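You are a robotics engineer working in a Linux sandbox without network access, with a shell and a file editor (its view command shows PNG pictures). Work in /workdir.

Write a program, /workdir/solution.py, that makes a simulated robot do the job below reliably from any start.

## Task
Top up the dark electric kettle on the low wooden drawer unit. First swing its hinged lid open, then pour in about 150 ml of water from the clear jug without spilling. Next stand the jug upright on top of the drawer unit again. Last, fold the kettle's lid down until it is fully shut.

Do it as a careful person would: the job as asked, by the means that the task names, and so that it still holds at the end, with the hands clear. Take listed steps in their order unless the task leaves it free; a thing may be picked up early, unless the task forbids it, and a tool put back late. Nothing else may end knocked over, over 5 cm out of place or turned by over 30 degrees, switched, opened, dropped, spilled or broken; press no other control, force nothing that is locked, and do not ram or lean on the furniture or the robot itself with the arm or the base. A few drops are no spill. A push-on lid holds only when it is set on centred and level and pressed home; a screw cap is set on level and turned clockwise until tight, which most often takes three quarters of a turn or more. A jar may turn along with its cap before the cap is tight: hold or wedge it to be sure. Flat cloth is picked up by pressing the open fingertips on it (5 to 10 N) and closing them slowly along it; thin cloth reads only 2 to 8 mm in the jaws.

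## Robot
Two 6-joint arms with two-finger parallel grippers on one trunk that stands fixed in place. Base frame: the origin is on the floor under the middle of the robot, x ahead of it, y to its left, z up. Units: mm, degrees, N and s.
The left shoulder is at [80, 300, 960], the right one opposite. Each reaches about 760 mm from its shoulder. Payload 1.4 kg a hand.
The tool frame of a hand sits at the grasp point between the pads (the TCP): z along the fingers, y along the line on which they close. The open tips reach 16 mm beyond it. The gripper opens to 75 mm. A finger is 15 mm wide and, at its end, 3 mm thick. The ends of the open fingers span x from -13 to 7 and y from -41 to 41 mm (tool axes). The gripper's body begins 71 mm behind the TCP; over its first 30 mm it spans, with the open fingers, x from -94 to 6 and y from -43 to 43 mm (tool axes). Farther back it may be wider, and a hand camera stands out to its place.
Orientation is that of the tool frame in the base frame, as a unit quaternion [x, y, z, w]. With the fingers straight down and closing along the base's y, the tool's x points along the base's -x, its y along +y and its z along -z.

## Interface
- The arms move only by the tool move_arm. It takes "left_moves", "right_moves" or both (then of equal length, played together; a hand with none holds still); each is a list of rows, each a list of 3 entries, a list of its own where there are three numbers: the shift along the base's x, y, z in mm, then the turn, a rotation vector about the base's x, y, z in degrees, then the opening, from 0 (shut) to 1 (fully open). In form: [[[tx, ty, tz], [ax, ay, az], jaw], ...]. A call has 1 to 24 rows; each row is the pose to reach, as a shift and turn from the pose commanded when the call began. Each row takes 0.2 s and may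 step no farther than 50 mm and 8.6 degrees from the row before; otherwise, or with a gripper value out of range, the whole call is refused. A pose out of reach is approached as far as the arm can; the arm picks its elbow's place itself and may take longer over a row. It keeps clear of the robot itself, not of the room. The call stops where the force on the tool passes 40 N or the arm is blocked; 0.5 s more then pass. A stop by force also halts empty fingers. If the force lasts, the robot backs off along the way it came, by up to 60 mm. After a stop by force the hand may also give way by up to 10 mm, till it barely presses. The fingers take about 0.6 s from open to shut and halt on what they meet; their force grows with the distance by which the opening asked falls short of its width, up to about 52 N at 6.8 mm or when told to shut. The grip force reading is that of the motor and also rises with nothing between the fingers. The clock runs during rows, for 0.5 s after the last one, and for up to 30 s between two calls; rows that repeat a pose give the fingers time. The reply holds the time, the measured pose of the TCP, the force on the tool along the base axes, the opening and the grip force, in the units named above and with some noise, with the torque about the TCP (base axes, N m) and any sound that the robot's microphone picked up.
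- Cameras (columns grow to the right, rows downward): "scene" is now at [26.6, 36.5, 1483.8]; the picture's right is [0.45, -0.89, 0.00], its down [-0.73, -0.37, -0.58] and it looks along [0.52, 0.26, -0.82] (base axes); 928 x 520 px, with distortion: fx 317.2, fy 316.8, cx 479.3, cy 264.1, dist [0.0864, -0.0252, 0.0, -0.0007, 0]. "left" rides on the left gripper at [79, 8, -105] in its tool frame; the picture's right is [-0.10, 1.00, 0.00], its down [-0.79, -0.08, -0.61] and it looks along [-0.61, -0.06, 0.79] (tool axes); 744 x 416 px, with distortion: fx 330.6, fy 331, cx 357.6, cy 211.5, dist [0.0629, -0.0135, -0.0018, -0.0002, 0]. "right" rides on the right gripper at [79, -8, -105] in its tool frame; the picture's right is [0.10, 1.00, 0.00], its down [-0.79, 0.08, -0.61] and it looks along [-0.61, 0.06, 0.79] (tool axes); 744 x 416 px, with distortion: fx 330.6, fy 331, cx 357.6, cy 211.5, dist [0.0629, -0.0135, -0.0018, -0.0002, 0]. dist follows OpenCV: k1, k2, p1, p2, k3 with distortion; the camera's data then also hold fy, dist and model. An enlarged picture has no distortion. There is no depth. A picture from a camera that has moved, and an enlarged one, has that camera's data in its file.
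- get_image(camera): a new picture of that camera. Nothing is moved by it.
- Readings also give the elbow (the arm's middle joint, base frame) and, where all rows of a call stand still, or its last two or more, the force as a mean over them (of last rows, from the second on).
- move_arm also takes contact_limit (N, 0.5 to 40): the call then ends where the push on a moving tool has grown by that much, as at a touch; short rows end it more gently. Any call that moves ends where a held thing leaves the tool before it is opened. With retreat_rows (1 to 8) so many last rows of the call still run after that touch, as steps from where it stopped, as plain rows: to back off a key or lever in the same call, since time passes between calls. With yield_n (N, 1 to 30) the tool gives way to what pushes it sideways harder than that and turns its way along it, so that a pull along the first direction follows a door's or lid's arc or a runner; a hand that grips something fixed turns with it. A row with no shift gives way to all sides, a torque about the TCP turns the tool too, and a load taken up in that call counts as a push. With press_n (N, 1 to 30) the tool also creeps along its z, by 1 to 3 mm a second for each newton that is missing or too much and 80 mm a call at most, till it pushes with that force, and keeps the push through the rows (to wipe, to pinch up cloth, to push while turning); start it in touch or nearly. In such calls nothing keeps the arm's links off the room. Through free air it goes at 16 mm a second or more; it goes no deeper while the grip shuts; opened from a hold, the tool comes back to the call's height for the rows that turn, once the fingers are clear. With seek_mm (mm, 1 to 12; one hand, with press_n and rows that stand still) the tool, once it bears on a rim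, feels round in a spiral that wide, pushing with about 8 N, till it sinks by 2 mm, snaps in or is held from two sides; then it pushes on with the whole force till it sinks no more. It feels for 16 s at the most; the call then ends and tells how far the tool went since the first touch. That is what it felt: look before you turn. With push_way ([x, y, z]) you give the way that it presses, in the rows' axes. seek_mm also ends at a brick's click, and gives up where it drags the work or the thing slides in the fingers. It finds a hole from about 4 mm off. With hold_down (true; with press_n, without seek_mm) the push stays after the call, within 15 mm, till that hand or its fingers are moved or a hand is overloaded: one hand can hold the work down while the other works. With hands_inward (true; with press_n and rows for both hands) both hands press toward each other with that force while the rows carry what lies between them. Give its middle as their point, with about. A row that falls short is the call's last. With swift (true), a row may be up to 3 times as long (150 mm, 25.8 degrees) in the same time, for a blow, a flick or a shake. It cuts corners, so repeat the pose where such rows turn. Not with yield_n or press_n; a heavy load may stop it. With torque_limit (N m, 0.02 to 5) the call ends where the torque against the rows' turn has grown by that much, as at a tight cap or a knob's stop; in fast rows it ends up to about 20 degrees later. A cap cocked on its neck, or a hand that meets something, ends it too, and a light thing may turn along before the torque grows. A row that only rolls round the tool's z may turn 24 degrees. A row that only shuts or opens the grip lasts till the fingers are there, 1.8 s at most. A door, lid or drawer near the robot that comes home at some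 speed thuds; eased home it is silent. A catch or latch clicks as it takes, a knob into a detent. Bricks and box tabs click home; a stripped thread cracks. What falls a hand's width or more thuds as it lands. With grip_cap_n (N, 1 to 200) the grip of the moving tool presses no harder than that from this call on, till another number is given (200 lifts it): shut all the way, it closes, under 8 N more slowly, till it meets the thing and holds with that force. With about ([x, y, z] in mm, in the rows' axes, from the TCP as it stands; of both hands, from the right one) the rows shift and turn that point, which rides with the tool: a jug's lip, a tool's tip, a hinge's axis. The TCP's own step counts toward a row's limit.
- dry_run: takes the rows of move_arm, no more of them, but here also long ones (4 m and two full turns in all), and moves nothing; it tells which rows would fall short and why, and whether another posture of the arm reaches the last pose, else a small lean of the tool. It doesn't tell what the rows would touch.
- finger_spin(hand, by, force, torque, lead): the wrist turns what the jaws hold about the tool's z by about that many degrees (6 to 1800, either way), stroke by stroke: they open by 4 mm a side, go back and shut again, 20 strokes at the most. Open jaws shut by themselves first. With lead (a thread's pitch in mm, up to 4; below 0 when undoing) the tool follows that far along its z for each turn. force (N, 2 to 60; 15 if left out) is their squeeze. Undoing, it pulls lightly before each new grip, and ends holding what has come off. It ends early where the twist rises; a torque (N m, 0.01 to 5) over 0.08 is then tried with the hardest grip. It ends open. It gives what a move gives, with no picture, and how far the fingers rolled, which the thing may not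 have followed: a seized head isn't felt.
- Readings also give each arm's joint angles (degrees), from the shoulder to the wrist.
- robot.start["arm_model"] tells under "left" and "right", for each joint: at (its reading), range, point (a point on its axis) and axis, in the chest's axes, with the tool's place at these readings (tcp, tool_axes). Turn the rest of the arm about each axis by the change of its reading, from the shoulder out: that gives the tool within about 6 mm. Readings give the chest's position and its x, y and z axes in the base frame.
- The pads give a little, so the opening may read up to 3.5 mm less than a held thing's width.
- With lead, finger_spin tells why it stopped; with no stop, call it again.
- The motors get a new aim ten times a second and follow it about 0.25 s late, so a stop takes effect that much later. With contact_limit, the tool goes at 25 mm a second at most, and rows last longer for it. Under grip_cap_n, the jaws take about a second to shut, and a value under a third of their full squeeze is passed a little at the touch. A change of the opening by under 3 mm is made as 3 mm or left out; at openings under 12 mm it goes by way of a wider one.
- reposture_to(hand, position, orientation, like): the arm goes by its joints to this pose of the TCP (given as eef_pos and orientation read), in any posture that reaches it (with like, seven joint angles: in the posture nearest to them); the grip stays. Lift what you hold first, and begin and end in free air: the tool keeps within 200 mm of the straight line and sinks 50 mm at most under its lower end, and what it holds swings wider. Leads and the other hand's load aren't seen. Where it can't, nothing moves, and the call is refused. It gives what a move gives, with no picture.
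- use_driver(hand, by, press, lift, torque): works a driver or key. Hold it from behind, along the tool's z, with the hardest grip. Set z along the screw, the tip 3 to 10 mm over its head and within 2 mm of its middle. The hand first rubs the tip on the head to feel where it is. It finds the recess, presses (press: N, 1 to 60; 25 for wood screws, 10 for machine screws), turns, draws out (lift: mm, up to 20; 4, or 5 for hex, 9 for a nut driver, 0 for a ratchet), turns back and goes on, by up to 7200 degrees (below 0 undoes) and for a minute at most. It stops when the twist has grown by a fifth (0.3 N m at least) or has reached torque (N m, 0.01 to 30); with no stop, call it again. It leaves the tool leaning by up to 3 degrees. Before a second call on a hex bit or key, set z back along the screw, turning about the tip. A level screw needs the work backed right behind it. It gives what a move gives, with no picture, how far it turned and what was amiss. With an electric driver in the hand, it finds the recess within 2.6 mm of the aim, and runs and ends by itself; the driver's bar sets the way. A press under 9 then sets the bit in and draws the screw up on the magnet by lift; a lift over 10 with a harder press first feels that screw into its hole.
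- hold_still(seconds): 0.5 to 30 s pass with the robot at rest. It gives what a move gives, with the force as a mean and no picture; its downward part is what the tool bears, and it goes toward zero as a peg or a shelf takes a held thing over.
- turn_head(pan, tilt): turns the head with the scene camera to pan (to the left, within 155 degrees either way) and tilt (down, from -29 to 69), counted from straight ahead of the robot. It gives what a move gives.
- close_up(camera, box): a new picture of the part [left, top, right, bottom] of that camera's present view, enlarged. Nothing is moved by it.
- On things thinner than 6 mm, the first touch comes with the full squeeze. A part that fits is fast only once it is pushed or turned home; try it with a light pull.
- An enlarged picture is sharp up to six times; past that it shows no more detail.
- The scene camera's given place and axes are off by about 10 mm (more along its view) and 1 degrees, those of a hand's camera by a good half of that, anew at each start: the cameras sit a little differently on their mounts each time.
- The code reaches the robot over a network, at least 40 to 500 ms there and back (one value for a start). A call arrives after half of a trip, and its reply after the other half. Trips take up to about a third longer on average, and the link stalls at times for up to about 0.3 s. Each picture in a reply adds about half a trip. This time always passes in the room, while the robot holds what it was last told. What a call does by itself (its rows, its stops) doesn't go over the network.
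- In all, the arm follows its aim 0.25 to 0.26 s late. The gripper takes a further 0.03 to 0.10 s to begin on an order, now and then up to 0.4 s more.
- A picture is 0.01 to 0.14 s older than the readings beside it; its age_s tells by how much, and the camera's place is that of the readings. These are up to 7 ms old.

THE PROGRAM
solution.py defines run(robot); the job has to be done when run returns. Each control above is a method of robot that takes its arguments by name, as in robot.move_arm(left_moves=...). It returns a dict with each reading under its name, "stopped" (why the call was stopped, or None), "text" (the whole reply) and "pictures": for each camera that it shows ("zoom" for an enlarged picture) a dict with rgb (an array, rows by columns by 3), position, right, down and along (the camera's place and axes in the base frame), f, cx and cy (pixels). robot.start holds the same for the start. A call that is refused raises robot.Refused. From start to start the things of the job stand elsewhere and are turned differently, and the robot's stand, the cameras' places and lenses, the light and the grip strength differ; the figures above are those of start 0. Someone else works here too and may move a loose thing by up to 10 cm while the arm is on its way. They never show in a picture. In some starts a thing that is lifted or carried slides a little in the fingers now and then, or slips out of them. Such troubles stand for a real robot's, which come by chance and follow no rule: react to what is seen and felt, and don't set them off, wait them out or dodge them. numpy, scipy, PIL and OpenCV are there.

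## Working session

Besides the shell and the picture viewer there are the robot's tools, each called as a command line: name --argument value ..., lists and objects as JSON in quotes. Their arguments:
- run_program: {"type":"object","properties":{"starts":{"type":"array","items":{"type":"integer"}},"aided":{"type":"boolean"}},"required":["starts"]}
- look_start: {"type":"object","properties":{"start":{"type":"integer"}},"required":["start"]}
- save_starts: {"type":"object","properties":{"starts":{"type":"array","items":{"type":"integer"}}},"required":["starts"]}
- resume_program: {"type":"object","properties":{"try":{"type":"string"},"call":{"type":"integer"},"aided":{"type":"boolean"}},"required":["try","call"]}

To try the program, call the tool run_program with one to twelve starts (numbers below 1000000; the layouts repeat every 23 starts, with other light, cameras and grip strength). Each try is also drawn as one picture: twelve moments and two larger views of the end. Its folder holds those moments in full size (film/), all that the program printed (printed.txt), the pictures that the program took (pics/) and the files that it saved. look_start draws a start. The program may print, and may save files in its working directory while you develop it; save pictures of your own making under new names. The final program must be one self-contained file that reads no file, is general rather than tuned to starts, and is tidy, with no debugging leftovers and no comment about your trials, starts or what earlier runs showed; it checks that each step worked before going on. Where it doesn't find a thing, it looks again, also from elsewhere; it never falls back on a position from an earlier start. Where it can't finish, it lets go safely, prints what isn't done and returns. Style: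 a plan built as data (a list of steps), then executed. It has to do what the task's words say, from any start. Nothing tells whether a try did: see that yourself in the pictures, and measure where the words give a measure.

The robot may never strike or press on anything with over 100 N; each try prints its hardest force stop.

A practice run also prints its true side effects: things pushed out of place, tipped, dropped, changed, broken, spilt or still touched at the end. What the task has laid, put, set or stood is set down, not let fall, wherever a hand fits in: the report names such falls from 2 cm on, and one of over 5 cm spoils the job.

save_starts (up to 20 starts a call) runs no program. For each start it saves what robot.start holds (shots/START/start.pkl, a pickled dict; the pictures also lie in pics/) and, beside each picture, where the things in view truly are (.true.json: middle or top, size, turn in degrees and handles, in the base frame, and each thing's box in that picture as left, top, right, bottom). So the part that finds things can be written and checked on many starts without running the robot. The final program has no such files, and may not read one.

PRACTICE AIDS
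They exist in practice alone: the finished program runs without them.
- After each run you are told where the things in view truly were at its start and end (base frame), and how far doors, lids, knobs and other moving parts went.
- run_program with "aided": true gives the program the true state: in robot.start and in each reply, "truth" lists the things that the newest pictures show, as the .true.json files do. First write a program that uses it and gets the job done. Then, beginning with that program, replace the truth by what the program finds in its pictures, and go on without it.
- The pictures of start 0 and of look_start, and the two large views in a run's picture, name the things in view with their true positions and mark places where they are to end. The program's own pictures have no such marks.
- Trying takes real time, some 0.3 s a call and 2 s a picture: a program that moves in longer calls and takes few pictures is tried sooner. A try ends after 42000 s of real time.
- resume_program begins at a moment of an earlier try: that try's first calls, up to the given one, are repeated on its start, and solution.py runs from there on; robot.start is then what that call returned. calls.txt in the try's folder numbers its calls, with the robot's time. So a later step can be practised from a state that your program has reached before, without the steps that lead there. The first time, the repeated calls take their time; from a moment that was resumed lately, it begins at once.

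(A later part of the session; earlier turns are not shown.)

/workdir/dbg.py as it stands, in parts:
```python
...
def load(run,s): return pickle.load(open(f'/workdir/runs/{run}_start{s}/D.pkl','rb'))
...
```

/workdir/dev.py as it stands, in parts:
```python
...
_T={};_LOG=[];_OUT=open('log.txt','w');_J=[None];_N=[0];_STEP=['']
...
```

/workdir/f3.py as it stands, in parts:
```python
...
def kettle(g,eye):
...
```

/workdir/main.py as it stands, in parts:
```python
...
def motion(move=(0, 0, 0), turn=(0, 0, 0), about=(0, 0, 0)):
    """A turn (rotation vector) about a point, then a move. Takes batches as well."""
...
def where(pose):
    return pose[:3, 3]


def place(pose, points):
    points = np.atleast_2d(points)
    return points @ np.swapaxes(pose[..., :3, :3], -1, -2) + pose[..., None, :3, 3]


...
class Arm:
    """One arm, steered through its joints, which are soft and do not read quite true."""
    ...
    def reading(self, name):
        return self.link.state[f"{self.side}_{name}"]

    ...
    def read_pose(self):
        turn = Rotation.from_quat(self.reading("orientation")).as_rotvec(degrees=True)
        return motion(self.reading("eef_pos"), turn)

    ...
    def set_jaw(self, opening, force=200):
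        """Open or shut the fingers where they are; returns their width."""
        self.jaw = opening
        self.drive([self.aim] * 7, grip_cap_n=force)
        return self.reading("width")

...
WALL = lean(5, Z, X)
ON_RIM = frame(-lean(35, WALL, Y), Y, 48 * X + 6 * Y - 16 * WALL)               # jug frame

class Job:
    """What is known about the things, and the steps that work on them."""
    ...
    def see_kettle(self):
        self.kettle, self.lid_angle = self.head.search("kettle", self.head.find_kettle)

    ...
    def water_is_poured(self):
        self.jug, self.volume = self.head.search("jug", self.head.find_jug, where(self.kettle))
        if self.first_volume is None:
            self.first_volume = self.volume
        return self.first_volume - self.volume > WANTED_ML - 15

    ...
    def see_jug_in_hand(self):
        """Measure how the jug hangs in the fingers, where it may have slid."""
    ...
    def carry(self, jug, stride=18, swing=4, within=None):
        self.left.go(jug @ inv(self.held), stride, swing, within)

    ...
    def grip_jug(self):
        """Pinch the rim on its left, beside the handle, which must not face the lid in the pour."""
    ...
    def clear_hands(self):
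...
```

```bash
cd /workdir && sed -n '/>> grip_jug/,$p' runs/021_start0/log.txt | sed 's/| lid 84.2 K 551.0 -32.0 719.0 t. y-40.0/|/; s/|  lid 84.2 K.*J/| J/' | cut -c1-150 | head -150
```

```text
>> grip_jug #54
   #55 t82.1 l n10 P 333.4 103.3 901.9 F -1.9 3.2 -0.8 w74.8 | J 382.0 80.0 660.0 t0 y54.0
   #56 t83.7 l n5 P 334.8 103.2 802.1 F -0.4 -0.5 1.8 w74.8 | J 382.0 80.0 660.0 t0 y54.0
   look #57 left
   fit jug_shape sc 0.40 move 2.7 0.3 -8.5 turn -0.7 0.4 0.0
   #58 t85.8 l n5 P 352.7 106.3 753.1 F 0.7 0.1 2.8 w37.7 | J 382.0 80.0 660.0 t0 y54.0
   look #59 left
   fit jug_shape sc 0.30 move 0.3 -4.1 -0.5 turn 0.9 -0.7 0.0
   #60 t88.2 l n7 P 363.0 100.5 704.4 F -1.1 1.6 3.6 w37.7 | J 382.0 80.0 660.0 t0 y54.0
   #61 t89.2 l n2 P 363.7 102.7 704.7 F -0.3 0.7 -4.5 w37.7 | J 382.0 80.0 660.0 t0 y54.0
   #62 t91.4 l n7 P 362.9 104.2 704.6 F -0.4 -0.1 -1.1 w4.6 | J 380.0 78.0 662.0 t3 y50.0
   look #63 left
   fit jug_shape sc 0.29 move 0.3 3.6 3.8 turn -1.4 3.1 -0.0
<< grip_jug None lid 81.5 V 200.1 offL -6.0 4.2 4.9 offR -0.7 5.6 0.1 skew 1.1 0.1 -0.8 | J 380.0 78.0 662.0 t3 y50.0
>> lift_jug #63
   #64 t93.3 l n5 P 363.1 105.2 741.0 F 1.0 1.6 -7.0 w4.6 | J 380.0 82.0 696.0 t1 y50.0
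   look #65 left
   fit jug_shape sc 0.27 move -0.6 -0.3 -0.2 turn 0.0 -0.3 -0.0
   #66 t97.9 l n18 P 346.2 121.2 951.2 F 0.2 -0.9 -5.7 w4.6 | J 360.0 94.0 906.0 t1 y50.0
   look #67 left
   fit jug_shape sc 0.13 move -1.0 -2.0 -1.2 turn -2.4 -1.9 0.0
<< lift_jug None lid 81.5 V 200.1 offL -6.0 4.2 4.9 offR -0.7 5.6 0.1 skew 1.1 0.1 -0.8 | J 360.0 94.0 906.0 t1 y50.0
>> pour #67
   #68 t103.4 l n23 P 618.7 112.6 984.1 F -6.5 3.9 -5.1 w4.6 | J 634.0 109.0 928.0 t43 y2.0
   #69 t104.4 l n2 P 618.5 111.7 979.2 F -0.9 -0.3 -1.5 w4.6 | J 633.0 109.0 924.0 t43 y1.0
   #70 t105.4 l n2 P 618.1 111.9 975.5 F -0.9 -0.3 -2.8 w4.6 | J 632.0 109.0 920.0 t42 y1.0
   look #71 left
   fit <lambda> sc 0.14 move 4.5 4.5 0.1 turn 0.7 -0.1 2.0
!! the left camera does not show what the hand came for
>> clear_hands #71
   #72 t111.4 l n24 P 339.7 120.1 945.2 F 3.3 -1.2 -2.0 w4.6 | J 352.0 93.0 900.0 t4 y50.0
   look #73 left
   fit jug_shape sc 0.19 move 3.1 0.8 1.0 turn 2.0 1.6 0.0
   #74 t115.4 l n15 P 350.9 109.0 763.4 F 1.3 0.9 1.5 w4.6 | J 366.0 85.0 719.0 t2 y50.0
   look #75 left
   fit jug_shape sc 0.29 move -1.5 1.3 0.1 turn 0.3 0.4 0.0
   #76 t117.5 l n6 P 358.0 104.3 714.1 F -2.7 1.8 0.6 w4.6 | J 373.0 80.0 670.0 t1 y50.0
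   #77 t118.5 l n2 P 360.0 107.8 715.1 F 1.2 -0.2 -5.1 w4.6 | J 375.0 84.0 670.0 t0 y50.0
   #78 t119.5 l n2 P 360.7 106.0 716.4 F 1.3 -0.8 -6.3 w4.6 | J 376.0 82.0 671.0 t0 y50.0
   #79 t121.3 l n6 P 358.5 108.7 704.5 F -3.4 3.2 7.9 w4.6 | J 374.0 85.0 660.0 t0 y50.0
   #80 t124.3 l n7 P 358.3 108.2 704.9 F -0.4 -0.2 0.6 w37.4 | J 374.0 85.0 660.0 t0 y50.0
   #81 t126.2 l n6 P 355.5 110.2 702.5 F 1.3 -0.2 -2.0 w37.4 | J 374.0 85.0 660.0 t0 y50.0
   #82 t128.2 l n7 P 355.5 110.2 702.5 F 1.4 -0.5 -0.6 w37.4 | J 374.0 85.0 660.0 t0 y50.0
   #83 t131.8 l n15 P 339.9 100.9 890.0 F 0.9 1.2 -3.0 w37.4 | J 374.0 85.0 660.0 t0 y50.0
   #84 t134.2 l n9 P 357.7 296.0 941.1 F -4.1 -0.4 -0.6 w74.5 | J 374.0 85.0 660.0 t0 y50.0
<< clear_hands None lid 81.5 V 200.1 offL -6.0 4.2 4.9 offR -0.7 5.6 0.1 skew 1.1 0.1 -0.8 | J 374.0 85.0 660.0 t0 y50.0
>> water_is_poured #84
   fit jug_shape sc 0.63 move -5.6 -2.7 9.2 turn 0.6 -0.6 0.0
<< water_is_poured False lid 81.5 V 200.1 offL -6.0 4.2 4.9 offR -0.7 5.6 0.1 skew 1.1 0.1 -0.8 | J 374.0 85.0 660.0 t0 y50.0
>> grip_jug #88
   #89 t138.8 l n10 P 317.7 108.8 899.2 F -0.2 1.4 1.1 w74.5 | J 374.0 85.0 660.0 t0 y50.0
   #90 t140.4 l n5 P 318.6 112.8 800.4 F -2.7 0.5 2.6 w74.5 | J 374.0 85.0 660.0 t0 y50.0
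   #91 t141.4 l n2 P 321.8 109.5 801.2 F -0.2 0.2 -1.7 w74.5 | J 374.0 85.0 660.0 t0 y50.0
   look #92 left
   fit jug_shape sc 0.41 move 0.9 -1.1 -7.6 turn -0.7 0.5 -0.0
   #93 t143.6 l n5 P 338.4 111.0 752.4 F 0.1 1.3 4.4 w37.4 | J 374.0 85.0 660.0 t0 y50.0
   #94 t144.6 l n2 P 339.9 110.2 753.2 F -1.3 1.2 -0.6 w37.4 | J 374.0 85.0 660.0 t0 y50.0
   look #95 left
   fit jug_shape sc 0.28 move 2.0 -2.7 -1.0 turn 0.9 -0.6 -0.0
   #96 t146.9 l n7 P 352.1 106.6 705.2 F -2.3 -0.5 3.7 w37.4 | J 374.0 85.0 660.0 t0 y50.0
   #97 t149.3 l n7 P 351.7 109.0 703.9 F -1.2 0.3 1.6 w5.2 | J 373.0 82.0 662.0 t3 y48.0
   look #98 left
   fit jug_shape sc 0.27 move -1.0 2.4 3.8 turn -0.7 2.9 -0.0
<< grip_jug None lid 81.5 V 200.1 offL -6.0 4.2 4.9 offR -0.7 5.6 0.1 skew 1.1 0.0 -0.4 | J 373.0 82.0 662.0 t3 y48.0
>> lift_jug #98
   #99 t151.2 l n5 P 352.4 108.9 740.0 F 0.3 1.9 -5.2 w5.2 | J 374.0 85.0 696.0 t2 y48.0
   look #100 left
   fit jug_shape sc 0.23 move -0.1 -2.2 -0.0 turn -0.5 -0.3 -0.0
   #101 t155.8 l n18 P 332.0 122.7 949.4 F 1.0 0.8 -5.0 w4.3 | J 354.0 97.0 904.0 t5 y51.0
   look #102 left
   fit jug_shape sc 0.19 move 2.4 2.2 -2.1 turn -4.2 0.4 0.0
<< lift_jug None lid 81.5 V 200.1 offL -6.0 4.2 4.9 offR -0.7 5.6 0.1 skew 1.1 0.0 -0.4 | J 354.0 97.0 904.0 t5 y51.0
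>> pour #102
   #103 t161.5 l n24 P 617.0 110.8 984.5 F -6.6 3.8 -4.3 w4.3 | J 636.0 107.0 928.0 t45 y-3.0
   #104 t162.5 l n2 P 618.1 109.4 980.5 F -4.6 2.9 -3.1 w4.3 | J 636.0 106.0 923.0 t45 y-3.0
   #105 t163.5 l n2 P 617.3 108.9 974.4 F -0.4 -0.5 -2.1 w4.3 | J 635.0 106.0 917.0 t44 y-3.0
   look #106 left
   fit <lambda> sc 0.15 move 4.0 4.3 1.9 turn 1.5 0.1 2.0
!! the left camera does not show what the hand came for
>> clear_hands #106
   #107 t169.6 l n24 P 330.4 121.5 946.9 F -1.0 0.8 -4.6 w4.3 | J 348.0 96.0 900.0 t1 y51.0
   #108 t170.4 l n1 P 330.0 120.9 946.9 F 2.3 -1.1 -2.8 w4.3 | J 348.0 96.0 900.0 t1 y52.0
   look #109 left
   fit jug_shape sc 0.24 move 0.3 3.4 1.0 turn 0.3 -0.2 0.0
   #110 t174.5 l n16 P 344.2 112.7 763.8 F 1.0 -1.1 -0.4 w4.3 | J 363.0 88.0 718.0 t1 y52.0
   look #111 left
   fit jug_shape sc 0.28 move -1.9 -1.9 -0.7 turn -0.2 0.3 0.0
   #112 t176.6 l n6 P 347.1 110.8 713.9 F -2.1 1.7 0.6 w4.3 | J 366.0 86.0 668.0 t1 y52.0
   #113 t177.6 l n2 P 350.6 108.1 716.7 F 1.0 -0.8 -5.5 w4.3 | J 370.0 85.0 670.0 t0 y52.0
   #114 t178.6 l n2 P 350.4 111.1 717.5 F 2.3 -1.5 -5.7 w4.3 | J 369.0 87.0 671.0 t0 y51.0
   #115 t180.4 l n6 P 348.8 112.5 707.0 F -2.5 0.5 6.6 w4.3 | J 368.0 89.0 661.0 t1 y51.0
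   #116 t183.5 l n7 P 348.8 112.3 707.4 F -0.5 0.3 0.4 w37.4 | J 368.0 90.0 660.0 t0 y51.0
   #117 t185.4 l n6 P 344.5 115.4 704.8 F -2.4 1.7 1.2 w37.4 | J 368.0 90.0 660.0 t0 y51.0
   #118 t187.4 l n7 P 344.5 115.8 704.8 F -0.6 1.0 -1.2 w37.4 | J 368.0 90.0 660.0 t0 y51.0
   #119 t191.0 l n15 P 344.7 103.5 893.3 F 1.3 0.6 -2.9 w37.4 | J 368.0 90.0 660.0 t0 y51.0
   #120 t193.4 l n9 P 354.9 300.3 944.0 F -4.3 0.2 -1.3 w75.1 | J 368.0 90.0 660.0 t0 y51.0
<< clear_hands None lid 81.5 V 200.1 offL -6.0 4.2 4.9 offR -0.7 5.6 0.1 skew 1.1 0.0 -0.4 | J 368.0 90.0 660.0 t0 y51.0
>> water_is_poured #120
   fit jug_shape sc 0.59 move -4.3 1.9 9.3 turn 0.7 -0.5 -0.0
<< water_is_poured False lid 81.5 V 201.4 offL -6.0 4.2 4.9 offR -0.7 5.6 0.1 skew 1.1 0.0 -0.4 | J 368.0 90.0 660.0 t0 y51.0
>> grip_jug #124
   #125 t198.1 l n10 P 311.6 114.9 899.7 F 0.0 1.3 0.8 w75.1 | J 368.0 90.0 660.0 t0 y51.0
   #126 t199.7 l n5 P 312.7 116.5 801.4 F 1.0 -1.5 1.4 w75.1 | J 368.0 90.0 660.0 t0 y51.0
   #127 t200.7 l n2 P 314.6 113.5 801.8 F 2.2 -2.2 -2.7 w75.1 | J 368.0 90.0 660.0 t0 y51.0
   look #128 left
   fit jug_shape sc 0.42 move 0.9 -0.8 -7.7 turn -1.0 0.7 -0.0
   #129 t202.8 l n5 P 333.9 116.8 752.5 F 0.5 0.4 2.3 w38.0 | J 368.0 90.0 660.0 t0 y51.0
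   #130 t203.8 l n2 P 336.3 114.3 752.6 F -0.2 1.0 1.4 w38.0 | J 368.0 90.0 660.0 t0 y51.0
   look #131 left
   fit jug_shape sc 0.30 move 1.4 -4.3 -1.1 turn 0.9 -0.8 -0.0
   #132 t206.1 l n7 P 345.7 110.6 704.8 F -1.2 1.1 3.6 w38.0 | J 368.0 90.0 660.0 t0 y51.0
   #133 t207.1 l n2 P 344.0 111.9 704.6 F 1.9 -0.6 -3.4 w38.0 | J 368.0 90.0 660.0 t0 y51.0
   #134 t209.7 l n7 P 343.2 112.5 704.2 F 1.6 -0.2 0.7 w5.5 | J 366.0 87.0 661.0 t2 y47.0
   look #135 left
   fit jug_shape sc 0.27 move -0.9 2.4 3.3 turn -0.8 2.4 -0.0
<< grip_jug None lid 81.5 V 201.4 offL -6.0 4.2 4.9 offR -0.7 5.6 0.1 skew 1.4 0.2 -0.1 | J 366.0 87.0 661.0 t2 y47.0
>> lift_jug #135
   #136 t211.6 l n5 P 343.3 113.0 739.7 F 0.1 1.2 -6.1 w5.5 | J 365.0 88.0 696.0 t1 y47.0
   look #137 left
   fit jug_shape sc 0.21 move -0.7 -2.5 0.0 turn -0.5 -0.5 -0.0
   #138 t215.0 l n18 P 344.0 110.8 873.8 F 0.6 0.2 -0.1 w0.0 | J -37.0 432.0 72.0 t36 y13.0 heard: thud, thud, thud stopped in row 10 (left hand): the
!! the left arm was stopped: stopped in row 10 (left hand): the held thing left the tool; the commanded pose is now the measured one
>> clear_hands #138
   #139 t216.8 l n6 P 343.8 111.2 873.7 F 0.8 1.3 -1.1 w0.0 | J 38.0 466.0 60.0 t0 y150.0
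   #140 t220.4 l n15 P 313.4 115.7 1059.5 F -0.5 3.4 -3.3 w0.0 | J 38.0 466.0 60.0 t0 y150.0
   #141 t223.1 l n10 P 360.2 297.2 945.5 F -4.2 0.0 -1.5 w75.1 | J 38.0 466.0 60.0 t0 y150.0
<< clear_hands None lid 81.5 V 201.4 offL -6.0 4.2 4.9 offR -0.7 5.6 0.1 skew 1.4 0.2 -0.1 | J 38.0 466.0 60.0 t0 y150.0
>> water_is_poured #141
   fit jug_shape sc 0.15 move 1.4 -1.3 3.1 turn 0.2 -1.4 0.0
   fit jug_shape sc 0.14 move 6.0 -1.3 -2.8 turn 0.2 0.8 0.0
   fit jug_shape sc 0.09 move -1.7 0.6 0.4 turn -0.8 0.3 -0.0
   fit jug_shape sc 0.12 move 12.6 -19.5 15.0 turn -0.3 -0.5 0.0
   fit jug_shape sc 0.16 move 2.9 3.0 0.5 turn 0.5 -1.3 -0.0
   fit jug_shape sc 0.10 move 6.1 3.0 -1.6 turn 0.5 0.1 -0.0
   fit jug_shape sc 0.09 move 4.2 -4.5 -4.8 turn 1.0 0.1 -0.0
   fit jug_shape sc 0.09 move 3.7 0.1 4.5 turn 0.4 0.3 0.0
   fit jug_shape sc 0.11 move 6.7 1.9 -6.3 turn 1.1 0.1 -0.0
   fit jug_shape sc 0.11 move 13.1 4.0 -7.6 turn 0.5 -0.5 -0.0
   fit jug_shape sc 0.07 move 5.6 21.9 -2.7 turn -0.0 -0.4 0.0
   fit jug_shape sc 0.07 move 2.7 -0.5 7.0 turn -0.6 -0.1 -0.0
   fit jug_shape sc 0.15 move -0.1 3.0 2.3 turn 0.5 -0.7 -0.0
   fit jug_shape sc 0.11 move -2.2 3.0 8.0 turn 0.4 0.0 -0.0
   fit jug_shape sc 0.08 move 2.5 11.7 -2.8 turn 0.2 -0.3 -0.0
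   fit jug_shape sc 0.08 move 1.0 5.2 1.8 turn -0.5 0.3 -0.0
!! the jug is nowhere to be seen
```

```bash
cd /workdir && python - <<'E'
from dbg import *
print(load('017',0)['T']['pedestal top'])
E
sed -i 's/48 \* X + 6 \* Y - 16 \* WALL/48 * X + 2 * Y - 18 * WALL/' main.py
cat > x2.py <<'E'

def run(robot):
    job=Job(robot);l=job.left;_J[0]=job
    job.see_kettle();job.water_is_poured()
    ev=[]
    try:
      for rep in range(4):
        job.grip_jug();w=l.reading('width');ev.append('| grip %.1f'%w)
        l.load = 1.9 + job.volume / 100, place(job.held, -Z * 80)[0]
        t0=job.link.state['clock']
        def rel():
            j=_T['water jug'];return np.array(j['centre'])-where(l.read_pose())
        for h in (30,130,230,130,30,130,230,130,30,10):
            job.carry(motion(Z*h)@job.stand)
            if abs(l.reading('width')-w)>.35:
                w=l.reading('width');ev.append('t%.0f h%d w%.1f tilt%d'%(job.link.state['clock']-t0,h,w,_T['water jug']['tilt']))
        ev.append('end t%.0f tilt%d dz%.0f'%(job.link.state['clock']-t0,_T['water jug']['tilt'],rel()[2]))
        job.see_jug_in_hand();job.carry(motion(Z*8)@job.stand,within=2);l.load=0,np.zeros(3);job.carry(job.stand,3);l.set_jaw(.5);job.held=None;job.clear_hands();job.water_is_poured()
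    except Trouble as e: ev.append('!! %s t%.0f'%(str(e)[:70],job.link.state['clock']))
    print(*ev)
E
cat main.py dev.py x2.py > solution.py
```

```text
{'name': 'pedestal top', 'top': [607.0, 49.0, 600.0], 'size': [400.0, 400.0], 'yaw': -45.0}
```

run_program --starts '[0,1,2,3,4,5]' --aided true

```text
start 0: the program ran to its end; ended at 133 s after 102 calls; force stops 0; side effects: water jug tipped; spilled 210 ml or g; something was spilt; picture: runs/022_start0/film.png
truly, at the start (base frame, mm): kettle lid middle [533.0, -17.0, 830.0], turned to -0.0 degrees (shut 0.0, open 85.0); water jug middle [382.0, 80.0, 660.0], turned 54.0 degrees; electric kettle middle [551.0, -32.0, 719.0], turned -40.0 degrees; pedestal top top [607.0, 49.0, 600.0], turned -45.0 degrees; tissue pack middle [590.0, 187.0, 761.0], turned -137.0 degrees; tissue pack middle [590.0, 187.0, 726.0], turned -133.0 degrees; tissue pack middle [590.0, 187.0, 691.0], turned -137.0 degrees; tissue pack middle [590.0, 187.0, 656.0], turned -133.0 degrees; cup lid middle [700.0, -403.0, 894.0], turned -135.0 degrees; clear tub middle [598.0, 202.0, 670.0], turned -135.0 degrees; takeaway cup middle [700.0, -403.0, 805.0], turned -135.0 degrees; tissue pack middle [590.0, 187.0, 621.0], turned -137.0 degrees; small card box middle [757.0, -304.0, 767.0], turned -105.0 degrees; pedestal key middle [550.0, -234.0, 538.0], turned -135.0 degrees; pedestal lock middle [565.0, -222.0, 538.0], turned to 90.0 degrees (shut 0.0, open 90.0); kettle switch middle [617.0, -88.0, 639.0], turned to 0.0 degrees (shut 0.0, open 14.0)
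truly, at the end (base frame, mm): kettle lid middle [533.0, -17.0, 830.0], turned to -0.0 degrees (shut 0.0, open 85.0); water jug middle [-339.0, 179.0, 35.0], turned -166.0 degrees; electric kettle middle [551.0, -32.0, 719.0], turned -40.0 degrees; tissue pack middle [590.0, 187.0, 761.0], turned -137.0 degrees; tissue pack middle [590.0, 187.0, 726.0], turned -133.0 degrees; cup lid middle [700.0, -403.0, 894.0], turned -135.0 degrees; tissue pack middle [590.0, 187.0, 691.0], turned -137.0 degrees; takeaway cup middle [700.0, -403.0, 805.0], turned -135.0 degrees; tissue pack middle [590.0, 187.0, 656.0], turned -133.0 degrees; clear tub middle [598.0, 202.0, 670.0], turned -135.0 degrees; tissue pack middle [590.0, 187.0, 621.0], turned -137.0 degrees; small card box middle [757.0, -304.0, 767.0], turned -105.0 degrees
truly, parts that move: kettle lid turns from 0 (shut) to 85 (open) degrees: -0 at the start, -0 to -0 on the way, -0 at the end; pedestal lock turns from 0 (shut) to 90 (open) degrees: 90 at the start, 90 to 90 on the way, 90 at the end; kettle switch turns from 0 (shut) to 14 (open) degrees: 0 at the start, 0 to 0 on the way, 0 at the end; pedestal top drawer slides from 0 (shut) to 330 (open) mm: 0 at the start, 0 to 0 on the way, 0 at the end; pedestal middle drawer slides from 0 (shut) to 330 (open) mm: 0 at the start, 0 to 0 on the way, 0 at the end
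| grip 5.5 t4 h130 w4.9 tilt3 t21 h30 w3.8 tilt8 end t22 tilt7 dz-46 | grip 4.9 t14 h130 w4.3 tilt5 t19 h130 w3.8 tilt8 t21 h30 w3.2 tilt8 end t22 tilt9 dz-54 !! the jug is nowhere to be seen t131

start 1: the program ran to its end; ended at 166 s after 98 calls; force stops 0; side effects: water jug tipped; spilled 101 ml or g; water jug was dropped, not set down; something was spilt; picture: runs/022_start1/film.png
truly, at the start (base frame, mm): kettle lid middle [603.0, -17.0, 830.0], turned to -0.0 degrees (shut 0.0, open 85.0); water jug middle [459.0, 77.0, 660.0], turned -139.0 degrees; electric kettle middle [621.0, -32.0, 719.0], turned -40.0 degrees; tissue pack middle [661.0, 187.0, 761.0], turned -137.0 degrees; tissue pack middle [661.0, 187.0, 726.0], turned -133.0 degrees; tissue pack middle [661.0, 187.0, 691.0], turned -137.0 degrees; tissue pack middle [661.0, 187.0, 656.0], turned -133.0 degrees; clear tub middle [668.0, 202.0, 670.0], turned -135.0 degrees; cup lid middle [771.0, -403.0, 894.0], turned -135.0 degrees; takeaway cup middle [771.0, -403.0, 805.0], turned -135.0 degrees; pedestal key middle [621.0, -234.0, 538.0], turned -135.0 degrees; pedestal lock middle [636.0, -222.0, 538.0], turned to 90.0 degrees (shut 0.0, open 90.0); small card box middle [827.0, -304.0, 767.0], turned -105.0 degrees; kettle base middle [605.0, -18.0, 611.0], turned -40.0 degrees
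truly, at the end (base frame, mm): kettle lid middle [603.0, -17.0, 830.0], turned to -0.0 degrees (shut 0.0, open 85.0); water jug middle [97.0, 283.0, 54.0], turned -35.0 degrees; electric kettle middle [621.0, -32.0, 719.0], turned -40.0 degrees; tissue pack middle [661.0, 187.0, 761.0], turned -137.0 degrees; tissue pack middle [661.0, 187.0, 726.0], turned -133.0 degrees; tissue pack middle [661.0, 187.0, 691.0], turned -137.0 degrees; tissue pack middle [661.0, 187.0, 656.0], turned -133.0 degrees; clear tub middle [668.0, 202.0, 670.0], turned -135.0 degrees; kettle base middle [605.0, -18.0, 611.0], turned -40.0 degrees; kettle switch middle [688.0, -88.0, 639.0], turned to 0.0 degrees (shut 0.0, open 14.0); pedestal top drawer middle [624.0, -5.0, 488.0], slid to 0.0 (shut 0.0, open 330.0); cup lid middle [771.0, -403.0, 894.0], turned -135.0 degrees; takeaway cup middle [771.0, -403.0, 805.0], turned -135.0 degrees
truly, parts that move: kettle lid turns from 0 (shut) to 85 (open) degrees: -0 at the start, -0 to -0 on the way, -0 at the end; pedestal lock turns from 0 (shut) to 90 (open) degrees: 90 at the start, 90 to 90 on the way, 90 at the end; pedestal top drawer slides from 0 (shut) to 330 (open) mm: 0 at the start, 0 to 0 on the way, 0 at the end; pedestal middle drawer slides from 0 (shut) to 330 (open) mm: 0 at the start, 0 to 0 on the way, 0 at the end; kettle switch turns from 0 (shut) to 14 (open) degrees: 0 at the start, 0 to 0 on the way, 0 at the end
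| grip 5.7 t18 h230 w5.3 tilt7 end t24 tilt7 dz-46 | grip 5.9 t8 h230 w5.5 tilt4 end t25 tilt4 dz-44 | grip 6.2 t2 h30 w13.0 tilt11 t5 h130 w0.0 tilt15 !! the left arm was stopped: stopped in row 1 (left hand): the held thing t166

start 2: the program ran to its end; ended at 223 s after 146 calls; force stops 0; side effects: water jug tipped; spilled 220 ml or g; something was spilt; picture: runs/022_start2/film.png
truly, at the start (base frame, mm): kettle lid middle [533.0, -17.0, 830.0], turned to -0.0 degrees (shut 0.0, open 85.0); water jug middle [401.0, 107.0, 660.0], turned 44.0 degrees; electric kettle middle [551.0, -32.0, 719.0], turned -40.0 degrees; pedestal top top [607.0, 49.0, 600.0], turned -45.0 degrees; tissue pack middle [590.0, 187.0, 761.0], turned -137.0 degrees; tissue pack middle [590.0, 187.0, 726.0], turned -133.0 degrees; tissue pack middle [590.0, 187.0, 691.0], turned -137.0 degrees; tissue pack middle [590.0, 187.0, 656.0], turned -133.0 degrees; clear tub middle [598.0, 202.0, 670.0], turned -135.0 degrees; cup lid middle [700.0, -403.0, 894.0], turned -135.0 degrees; takeaway cup middle [700.0, -403.0, 805.0], turned -135.0 degrees; tissue pack middle [590.0, 187.0, 621.0], turned -137.0 degrees; small card box middle [757.0, -304.0, 767.0], turned -105.0 degrees; pedestal key middle [550.0, -234.0, 538.0], turned -135.0 degrees; kettle switch middle [617.0, -88.0, 639.0], turned to 0.0 degrees (shut 0.0, open 14.0); pedestal lock middle [565.0, -222.0, 538.0], turned to 90.0 degrees (shut 0.0, open 90.0)
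truly, at the end (base frame, mm): kettle lid middle [533.0, -17.0, 830.0], turned to -0.0 degrees (shut 0.0, open 85.0); water jug middle [-105.0, -1300.0, 35.0], turned -66.0 degrees; electric kettle middle [551.0, -32.0, 719.0], turned -40.0 degrees; tissue pack middle [590.0, 187.0, 761.0], turned -137.0 degrees; tissue pack middle [590.0, 187.0, 726.0], turned -133.0 degrees; tissue pack middle [590.0, 187.0, 691.0], turned -137.0 degrees; cup lid middle [700.0, -403.0, 894.0], turned -135.0 degrees; tissue pack middle [590.0, 187.0, 656.0], turned -133.0 degrees; takeaway cup middle [700.0, -403.0, 805.0], turned -135.0 degrees; clear tub middle [598.0, 202.0, 670.0], turned -135.0 degrees; tissue pack middle [590.0, 187.0, 621.0], turned -137.0 degrees; small card box middle [757.0, -304.0, 767.0], turned -105.0 degrees
truly, parts that move: kettle lid turns from 0 (shut) to 85 (open) degrees: -0 at the start, -0 to -0 on the way, -0 at the end; kettle switch turns from 0 (shut) to 14 (open) degrees: 0 at the start, 0 to 0 on the way, 0 at the end; pedestal lock turns from 0 (shut) to 90 (open) degrees: 90 at the start, 90 to 90 on the way, 90 at the end; pedestal top drawer slides from 0 (shut) to 330 (open) mm: 0 at the start, 0 to 0 on the way, 0 at the end; pedestal middle drawer slides from 0 (shut) to 330 (open) mm: 0 at the start, 0 to 0 on the way, 0 at the end
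| grip 5.3 end t24 tilt3 dz-42 | grip 5.2 end t24 tilt2 dz-43 | grip 5.0 end t24 tilt1 dz-43 !! the jug is nowhere to be seen t220

start 3: the program ran to its end; ended at 249 s after 151 calls; force stops 0; side effects: none; picture: runs/022_start3/film.png
truly, at the start (base frame, mm): kettle lid middle [533.0, -17.0, 830.0], turned to -0.0 degrees (shut 0.0, open 85.0); water jug middle [367.0, 57.0, 660.0], turned -127.0 degrees; electric kettle middle [551.0, -32.0, 719.0], turned -40.0 degrees; pedestal top top [607.0, 49.0, 600.0], turned -45.0 degrees; tissue pack middle [590.0, 187.0, 761.0], turned -137.0 degrees; tissue pack middle [590.0, 187.0, 726.0], turned -133.0 degrees; tissue pack middle [590.0, 187.0, 691.0], turned -137.0 degrees; tissue pack middle [590.0, 187.0, 656.0], turned -133.0 degrees; cup lid middle [700.0, -403.0, 894.0], turned -135.0 degrees; clear tub middle [598.0, 202.0, 670.0], turned -135.0 degrees; takeaway cup middle [700.0, -403.0, 805.0], turned -135.0 degrees; tissue pack middle [590.0, 187.0, 621.0], turned -137.0 degrees; small card box middle [757.0, -304.0, 767.0], turned -105.0 degrees; pedestal key middle [550.0, -234.0, 538.0], turned -135.0 degrees; kettle switch middle [617.0, -88.0, 639.0], turned to 0.0 degrees (shut 0.0, open 14.0); pedestal lock middle [565.0, -222.0, 538.0], turned to 90.0 degrees (shut 0.0, open 90.0)
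truly, at the end (base frame, mm): kettle lid middle [533.0, -17.0, 830.0], turned to -0.0 degrees (shut 0.0, open 85.0); water jug middle [338.0, 75.0, 660.0], turned -127.0 degrees; electric kettle middle [551.0, -32.0, 719.0], turned -40.0 degrees; tissue pack middle [590.0, 187.0, 761.0], turned -137.0 degrees; tissue pack middle [590.0, 187.0, 726.0], turned -133.0 degrees; tissue pack middle [590.0, 187.0, 691.0], turned -137.0 degrees; cup lid middle [700.0, -403.0, 894.0], turned -135.0 degrees; tissue pack middle [590.0, 187.0, 656.0], turned -133.0 degrees; takeaway cup middle [700.0, -403.0, 805.0], turned -135.0 degrees; clear tub middle [598.0, 202.0, 670.0], turned -135.0 degrees; tissue pack middle [590.0, 187.0, 621.0], turned -137.0 degrees; small card box middle [757.0, -304.0, 767.0], turned -105.0 degrees
truly, parts that move: kettle lid turns from 0 (shut) to 85 (open) degrees: -0 at the start, -0 to -0 on the way, -0 at the end; kettle switch turns from 0 (shut) to 14 (open) degrees: 0 at the start, 0 to 0 on the way, 0 at the end; pedestal lock turns from 0 (shut) to 90 (open) degrees: 90 at the start, 90 to 90 on the way, 90 at the end; pedestal top drawer slides from 0 (shut) to 330 (open) mm: 0 at the start, 0 to 0 on the way, 0 at the end; pedestal middle drawer slides from 0 (shut) to 330 (open) mm: 0 at the start, 0 to 0 on the way, 0 at the end
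| grip 5.8 end t23 tilt1 dz-46 | grip 5.4 end t24 tilt2 dz-47 | grip 5.4 end t23 tilt1 dz-49 | grip 5.4 end t23 tilt0 dz-49

start 4: the program ran to its end; ended at 98 s after 63 calls; force stops 0; side effects: spilled 5 ml or g; water jug was dropped, not set down; something was spilt; picture: runs/022_start4/film.png
truly, at the start (base frame, mm): kettle lid middle [533.0, -17.0, 830.0], turned to -0.0 degrees (shut 0.0, open 85.0); water jug middle [403.0, 97.0, 660.0], turned 57.0 degrees; electric kettle middle [551.0, -32.0, 719.0], turned -40.0 degrees; tissue pack middle [590.0, 187.0, 761.0], turned -137.0 degrees; tissue pack middle [590.0, 187.0, 726.0], turned -133.0 degrees; tissue pack middle [590.0, 187.0, 691.0], turned -137.0 degrees; tissue pack middle [590.0, 187.0, 656.0], turned -133.0 degrees; clear tub middle [598.0, 202.0, 670.0], turned -135.0 degrees; takeaway cup middle [700.0, -403.0, 805.0], turned -135.0 degrees; tissue pack middle [590.0, 187.0, 621.0], turned -137.0 degrees; small card box middle [757.0, -304.0, 767.0], turned -105.0 degrees; pedestal key middle [550.0, -234.0, 538.0], turned -135.0 degrees; pedestal lock middle [565.0, -222.0, 538.0], turned to 90.0 degrees (shut 0.0, open 90.0); kettle base middle [534.0, -18.0, 611.0], turned -40.0 degrees
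truly, at the end (base frame, mm): kettle lid middle [533.0, -17.0, 830.0], turned to -0.0 degrees (shut 0.0, open 85.0); water jug middle [406.0, 164.0, 660.0], turned 71.0 degrees; electric kettle middle [551.0, -32.0, 719.0], turned -40.0 degrees; tissue pack middle [590.0, 187.0, 761.0], turned -137.0 degrees; tissue pack middle [590.0, 187.0, 726.0], turned -133.0 degrees; tissue pack middle [590.0, 187.0, 691.0], turned -137.0 degrees; tissue pack middle [590.0, 187.0, 656.0], turned -133.0 degrees; clear tub middle [598.0, 202.0, 670.0], turned -135.0 degrees; tissue pack middle [590.0, 187.0, 621.0], turned -137.0 degrees; kettle base middle [534.0, -18.0, 611.0], turned -40.0 degrees; cup lid middle [700.0, -403.0, 894.0], turned -135.0 degrees; takeaway cup middle [700.0, -403.0, 805.0], turned -135.0 degrees; pedestal top drawer middle [553.0, -5.0, 488.0], slid to 0.0 (shut 0.0, open 330.0); small card box middle [757.0, -304.0, 767.0], turned -105.0 degrees; kettle base cord middle [777.0, 14.0, 615.0]
truly, parts that move: kettle lid turns from 0 (shut) to 85 (open) degrees: -0 at the start, -0 to -0 on the way, -0 at the end; pedestal lock turns from 0 (shut) to 90 (open) degrees: 90 at the start, 90 to 90 on the way, 90 at the end; pedestal top drawer slides from 0 (shut) to 330 (open) mm: 0 at the start, 0 to 0 on the way, 0 at the end; pedestal middle drawer slides from 0 (shut) to 330 (open) mm: 0 at the start, 0 to 0 on the way, 0 at the end
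| grip 6.7 t4 h130 w6.3 tilt6 t19 h130 w5.9 tilt7 end t23 tilt7 dz-32 | grip 5.5 !! the left arm was stopped: stopped in row 8 (left hand): the held thing t98

start 5: the program ran to its end; ended at 235 s after 175 calls; force stops 0; side effects: none; picture: runs/022_start5/film.png
truly, at the start (base frame, mm): kettle lid middle [533.0, -17.0, 830.0], turned to -0.0 degrees (shut 0.0, open 85.0); water jug middle [425.0, 110.0, 660.0], turned -136.0 degrees; electric kettle middle [551.0, -32.0, 719.0], turned -40.0 degrees; pedestal top top [607.0, 49.0, 600.0], turned -45.0 degrees; tissue pack middle [590.0, 187.0, 761.0], turned -137.0 degrees; tissue pack middle [590.0, 187.0, 726.0], turned -133.0 degrees; tissue pack middle [590.0, 187.0, 691.0], turned -137.0 degrees; cup lid middle [700.0, -403.0, 894.0], turned -135.0 degrees; tissue pack middle [590.0, 187.0, 656.0], turned -133.0 degrees; clear tub middle [598.0, 202.0, 670.0], turned -135.0 degrees; takeaway cup middle [700.0, -403.0, 805.0], turned -135.0 degrees; tissue pack middle [590.0, 187.0, 621.0], turned -137.0 degrees; small card box middle [757.0, -304.0, 767.0], turned -105.0 degrees; pedestal key middle [550.0, -234.0, 538.0], turned -135.0 degrees; pedestal lock middle [565.0, -222.0, 538.0], turned to 90.0 degrees (shut 0.0, open 90.0); kettle base middle [534.0, -18.0, 611.0], turned -40.0 degrees
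truly, at the end (base frame, mm): kettle lid middle [533.0, -17.0, 830.0], turned to -0.0 degrees (shut 0.0, open 85.0); water jug middle [405.0, 128.0, 660.0], turned -133.0 degrees; electric kettle middle [551.0, -32.0, 719.0], turned -40.0 degrees; tissue pack middle [592.0, 187.0, 761.0], turned -137.0 degrees; tissue pack middle [592.0, 187.0, 726.0], turned -133.0 degrees; cup lid middle [700.0, -403.0, 894.0], turned -135.0 degrees; tissue pack middle [592.0, 187.0, 691.0], turned -137.0 degrees; takeaway cup middle [700.0, -403.0, 805.0], turned -135.0 degrees; tissue pack middle [592.0, 187.0, 656.0], turned -133.0 degrees; clear tub middle [599.0, 202.0, 670.0], turned -135.0 degrees; tissue pack middle [592.0, 187.0, 621.0], turned -137.0 degrees; small card box middle [757.0, -304.0, 767.0], turned -105.0 degrees
truly, parts that move: kettle lid turns from 0 (shut) to 85 (open) degrees: -0 at the start, -0 to -0 on the way, -0 at the end; pedestal lock turns from 0 (shut) to 90 (open) degrees: 90 at the start, 90 to 90 on the way, 90 at the end; pedestal top drawer slides from 0 (shut) to 330 (open) mm: 0 at the start, 0 to 0 on the way, 0 at the end; pedestal middle drawer slides from 0 (shut) to 330 (open) mm: 0 at the start, 0 to 0 on the way, 0 at the end
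| grip 5.4 end t21 tilt2 dz-45 | grip 5.1 end t21 tilt2 dz-44 | grip 5.4 end t21 tilt3 dz-46 | grip 5.1 end t21 tilt2 dz-47
```

```bash
cd /workdir; f(){ sed 's/| lid.*J/| J/' | cut -c1-135; }; echo S1; grep -v "fit\|look" runs/022_start1/log.txt | tail -9 | f; echo S4;  grep "#" runs/022_start4/log.txt | grep -v look | f | sed -n '8,24p;34,60p'; echo S0;  grep "#" runs/022_start0/log.txt | grep -v look | f | sed -n '7,24p'
```

```text
S1
   #88 t150.6 l n6 P 438.1 145.7 750.0 F 2.3 -1.1 1.5 w38.1 | J 442.0 85.0 660.0 t0 y-137.0
   #89 t151.8 l n2 P 436.0 145.7 749.4 F -0.3 1.5 -2.0 w38.1 | J 442.0 85.0 660.0 t0 y-137.0
   #90 t153.1 l n2 P 438.7 143.4 751.2 F -0.3 0.7 -2.5 w38.1 | J 442.0 85.0 660.0 t0 y-137.0
   #92 t156.2 l n7 P 450.4 141.9 703.8 F -5.4 1.4 4.3 w38.1 | J 442.0 85.0 660.0 t0 y-137.0
   #93 t157.5 l n2 P 448.8 142.4 703.0 F -0.3 -0.9 1.6 w38.1 | J 442.0 85.0 660.0 t0 y-137.0
   #94 t160.1 l n7 P 448.4 142.9 702.5 F -1.1 -0.4 1.2 w6.2 | J 438.0 84.0 662.0 t2 y-140.0
   #96 t162.4 l n4 P 454.2 137.8 738.5 F 0.4 0.9 -6.1 w13.0 | J 447.0 90.0 682.0 t11 y-138.0
   #97 t164.8 l n8 P 455.3 139.4 844.5 F 0.4 0.3 -5.2 w0.0 | J 430.0 135.0 664.0 t15 y-138.0 heard: thud
   #98 t166.1 l n8 P 462.2 135.6 851.9 F 0.0 0.2 0.3 w0.0 | J 87.0 286.0 56.0 t109 y-27.0 heard: thud, thud stopped in row 1 (left hand
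S4
   #19 t25.5 l n7 P 398.6 124.9 693.2 F -0.6 -0.2 0.9 w6.7 | J 404.0 98.0 660.0 t1 y56.0
   #21 t27.4 l n3 P 404.2 120.0 729.0 F 3.9 -1.4 -8.5 w6.7 | J 411.0 94.0 696.0 t3 y56.0
   #22 t29.7 l n8 P 402.4 121.7 828.3 F -0.2 0.6 -6.7 w6.3 | J 411.0 95.0 795.0 t6 y58.0
   #23 t32.1 l n8 P 400.7 122.1 928.3 F 0.3 0.0 -8.5 w6.3 | J 409.0 94.0 894.0 t5 y58.0
   #24 t34.6 l n9 P 403.1 120.8 829.0 F -0.4 -0.4 0.0 w6.3 | J 411.0 92.0 796.0 t6 y58.0
   #25 t37.2 l n9 P 400.7 121.5 726.5 F -3.0 0.8 -1.1 w6.3 | J 409.0 94.0 694.0 t5 y58.0
   #26 t39.7 l n9 P 402.3 122.9 828.6 F -0.6 -0.4 -6.6 w6.3 | J 410.0 95.0 795.0 t6 y58.0
   #27 t42.1 l n8 P 402.1 124.2 930.3 F -1.7 0.8 -6.9 w6.3 | J 410.0 95.0 896.0 t6 y58.0
   #28 t44.7 l n9 P 402.9 120.6 828.4 F 0.3 0.6 -1.2 w5.9 | J 414.0 94.0 795.0 t7 y60.0
   #29 t47.2 l n9 P 401.8 122.7 726.9 F -2.2 -0.1 -0.2 w5.9 | J 412.0 95.0 694.0 t7 y60.0
   #30 t48.4 l n2 P 401.5 122.3 707.1 F -1.8 0.6 0.3 w5.9 | J 412.0 95.0 675.0 t7 y60.0
   #32 t50.3 l n3 P 400.7 123.1 704.8 F -2.6 -0.1 -2.9 w5.9 | J 408.0 96.0 671.0 t2 y59.0
   #33 t51.5 l n2 P 400.8 125.9 704.5 F -1.9 0.3 -2.6 w5.9 | J 408.0 99.0 670.0 t2 y60.0
   #34 t52.7 l n2 P 401.0 124.8 704.7 F 0.1 -0.6 -0.9 w5.9 | J 409.0 98.0 670.0 t2 y60.0
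   #35 t53.9 l n2 P 396.5 127.7 701.9 F -0.6 0.5 -1.6 w5.9 | J 404.0 102.0 667.0 t1 y60.0
   #36 t55.0 l n2 P 400.6 126.2 703.8 F -0.9 -0.2 -1.8 w5.9 | J 409.0 99.0 670.0 t2 y60.0
   #37 t56.8 l n5 P 393.2 131.2 695.3 F -3.7 3.3 8.0 w5.9 | J 400.0 105.0 661.0 t1 y60.0
   #51 t81.3 l n5 P 376.0 138.5 742.8 F 0.0 -0.7 3.2 w37.7 | J 401.0 105.0 660.0 t0 y60.0
   #52 t82.4 l n2 P 376.1 135.9 743.5 F 1.6 -0.7 -2.0 w37.7 | J 401.0 105.0 660.0 t0 y60.0
   #53 t83.6 l n2 P 377.0 135.0 745.1 F 1.0 0.7 -2.5 w37.7 | J 401.0 105.0 660.0 t0 y60.0
   #55 t86.4 l n7 P 394.1 130.6 697.9 F -1.6 0.0 2.2 w37.7 | J 401.0 105.0 660.0 t0 y60.0
   #56 t87.5 l n2 P 394.5 130.9 697.9 F 0.7 -0.1 1.2 w37.7 | J 401.0 105.0 660.0 t0 y60.0
   #57 t88.7 l n2 P 391.4 131.0 695.8 F -0.3 1.1 1.6 w37.7 | J 401.0 105.0 660.0 t0 y60.0
   #58 t89.8 l n2 P 392.0 132.7 696.5 F -0.2 -1.1 -3.2 w37.7 | J 401.0 105.0 660.0 t0 y60.0
   #59 t90.9 l n2 P 395.3 128.1 698.3 F -0.5 -0.1 1.2 w37.7 | J 401.0 105.0 660.0 t0 y60.0
   #60 t93.5 l n7 P 396.1 127.8 698.0 F -0.9 -0.9 2.4 w5.5 | J 407.0 100.0 663.0 t4 y65.0
   #62 t95.6 l n4 P 400.5 122.3 735.5 F 0.5 0.4 -4.0 w5.5 | J 410.0 97.0 697.0 t1 y65.0
   #63 t98.2 l n9 P 414.6 114.5 839.7 F -0.7 -0.7 -0.2 w0.0 | J 406.0 164.0 660.0 t0 y71.0 stopped in row 8 (left hand): the held thing
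S0
   #18 t20.8 l n7 P 368.2 105.3 704.8 F -2.0 0.3 1.4 w5.5 | J 382.0 81.0 661.0 t1 y53.0
   #20 t22.6 l n3 P 373.2 100.8 740.4 F 2.2 -1.1 -8.3 w5.5 | J 387.0 78.0 695.0 t1 y53.0
   #21 t24.8 l n8 P 371.0 102.4 838.8 F 2.2 -1.1 -6.8 w4.9 | J 386.0 78.0 792.0 t3 y52.0
   #22 t27.2 l n9 P 370.7 102.5 938.7 F 1.4 -0.4 -5.4 w4.9 | J 386.0 77.0 892.0 t3 y52.0
   #23 t29.6 l n9 P 371.8 102.7 837.8 F 1.8 -3.3 -0.8 w4.9 | J 387.0 77.0 792.0 t3 y51.0
   #24 t32.0 l n9 P 369.6 102.9 738.6 F -0.4 -0.4 -0.4 w4.9 | J 385.0 78.0 693.0 t2 y51.0
   #25 t34.4 l n9 P 371.4 103.3 838.1 F 0.0 -0.1 -6.1 w4.9 | J 386.0 77.0 792.0 t3 y52.0
   #26 t36.9 l n9 P 371.4 104.1 938.1 F -0.6 1.6 -6.3 w4.9 | J 386.0 78.0 891.0 t2 y52.0
   #27 t39.3 l n9 P 371.4 101.9 838.3 F 0.2 0.1 0.0 w4.9 | J 387.0 77.0 792.0 t2 y52.0
   #28 t41.7 l n9 P 371.0 103.0 737.5 F -1.0 0.1 0.0 w3.8 | J 393.0 75.0 691.0 t8 y50.0
   #29 t42.7 l n2 P 370.5 102.7 717.3 F -2.2 1.5 3.0 w3.8 | J 392.0 75.0 671.0 t7 y50.0
   #31 t44.5 l n4 P 369.2 102.5 719.9 F -0.7 -0.7 -2.0 w3.8 | J 386.0 76.0 671.0 t1 y50.0
   #32 t45.5 l n2 P 367.1 105.6 718.1 F -2.3 0.7 -0.7 w3.8 | J 383.0 80.0 668.0 t1 y50.0
   #33 t46.9 l n4 P 361.9 110.9 710.8 F -1.7 1.0 6.8 w3.8 | J 378.0 86.0 661.0 t2 y50.0
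   #34 t50.0 l n7 P 361.5 110.4 711.4 F 0.6 0.0 -0.1 w37.7 | J 377.0 87.0 660.0 t0 y50.0
>> clear_hands #34
   #35 t51.8 l n6 P 360.7 111.7 709.2 F 1.8 -1.6 -2.3 w37.7 | J 377.0 87.0 660.0 t0 y50.0
   #36 t53.8 l n7 P 360.5 111.7 709.1 F 0.9 -0.3 -0.8 w37.7 | J 377.0 87.0 660.0 t0 y50.0
```

```bash
cd /workdir && cat > x2.py <<'E'

def run(robot):
    job=Job(robot);l=job.left;_J[0]=job
    job.see_kettle();job.water_is_poured()
    ev=[];home=where(job.jug).copy()
    sj=Arm.set_jaw
    Arm.set_jaw=lambda s,o,force=200: sj(s,o,CAP if o==0 else 200)
    try:
      for rep in range(5):
        job.grip_jug();w=l.reading('width');ev.append('| grip %.1f F%.0f'%(w,l.reading('grip_force')))
        l.load = 1.9 + job.volume / 100, place(job.held, -Z * 80)[0]
        t0=job.link.state['clock']
        job.stand=motion((home-where(job.jug))*[1,1,0]+job.kettle[:3,0]*18)@job.stand
        def rel():
            j=_T['water jug'];return np.array(j['centre'])-where(l.read_pose())
        for h in (30,130,230,130,30,10):
            job.carry(motion(Z*h)@job.stand)
            if abs(l.reading('width')-w)>.35:
                w=l.reading('width');ev.append('t%.0f h%d w%.1f F%.0f tilt%d'%(job.link.state['clock']-t0,h,w,l.reading('grip_force'),_T['water jug']['tilt']))
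        ev.append('end t%.0f tilt%d dz%.0f'%(job.link.state['clock']-t0,_T['water jug']['tilt'],rel()[2]))
        job.see_jug_in_hand();job.carry(motion(Z*8)@job.stand,within=2);l.load=0,np.zeros(3);job.carry(job.stand,3);l.set_jaw(.5);job.held=None;job.clear_hands();job.water_is_poured()
    except Trouble as e: ev.append('!! %s t%.0f'%(str(e)[:70],job.link.state['clock']))
    print(*ev)
CAP=24
E
cat main.py dev.py x2.py > solution.py
```

```text
(no output)
```

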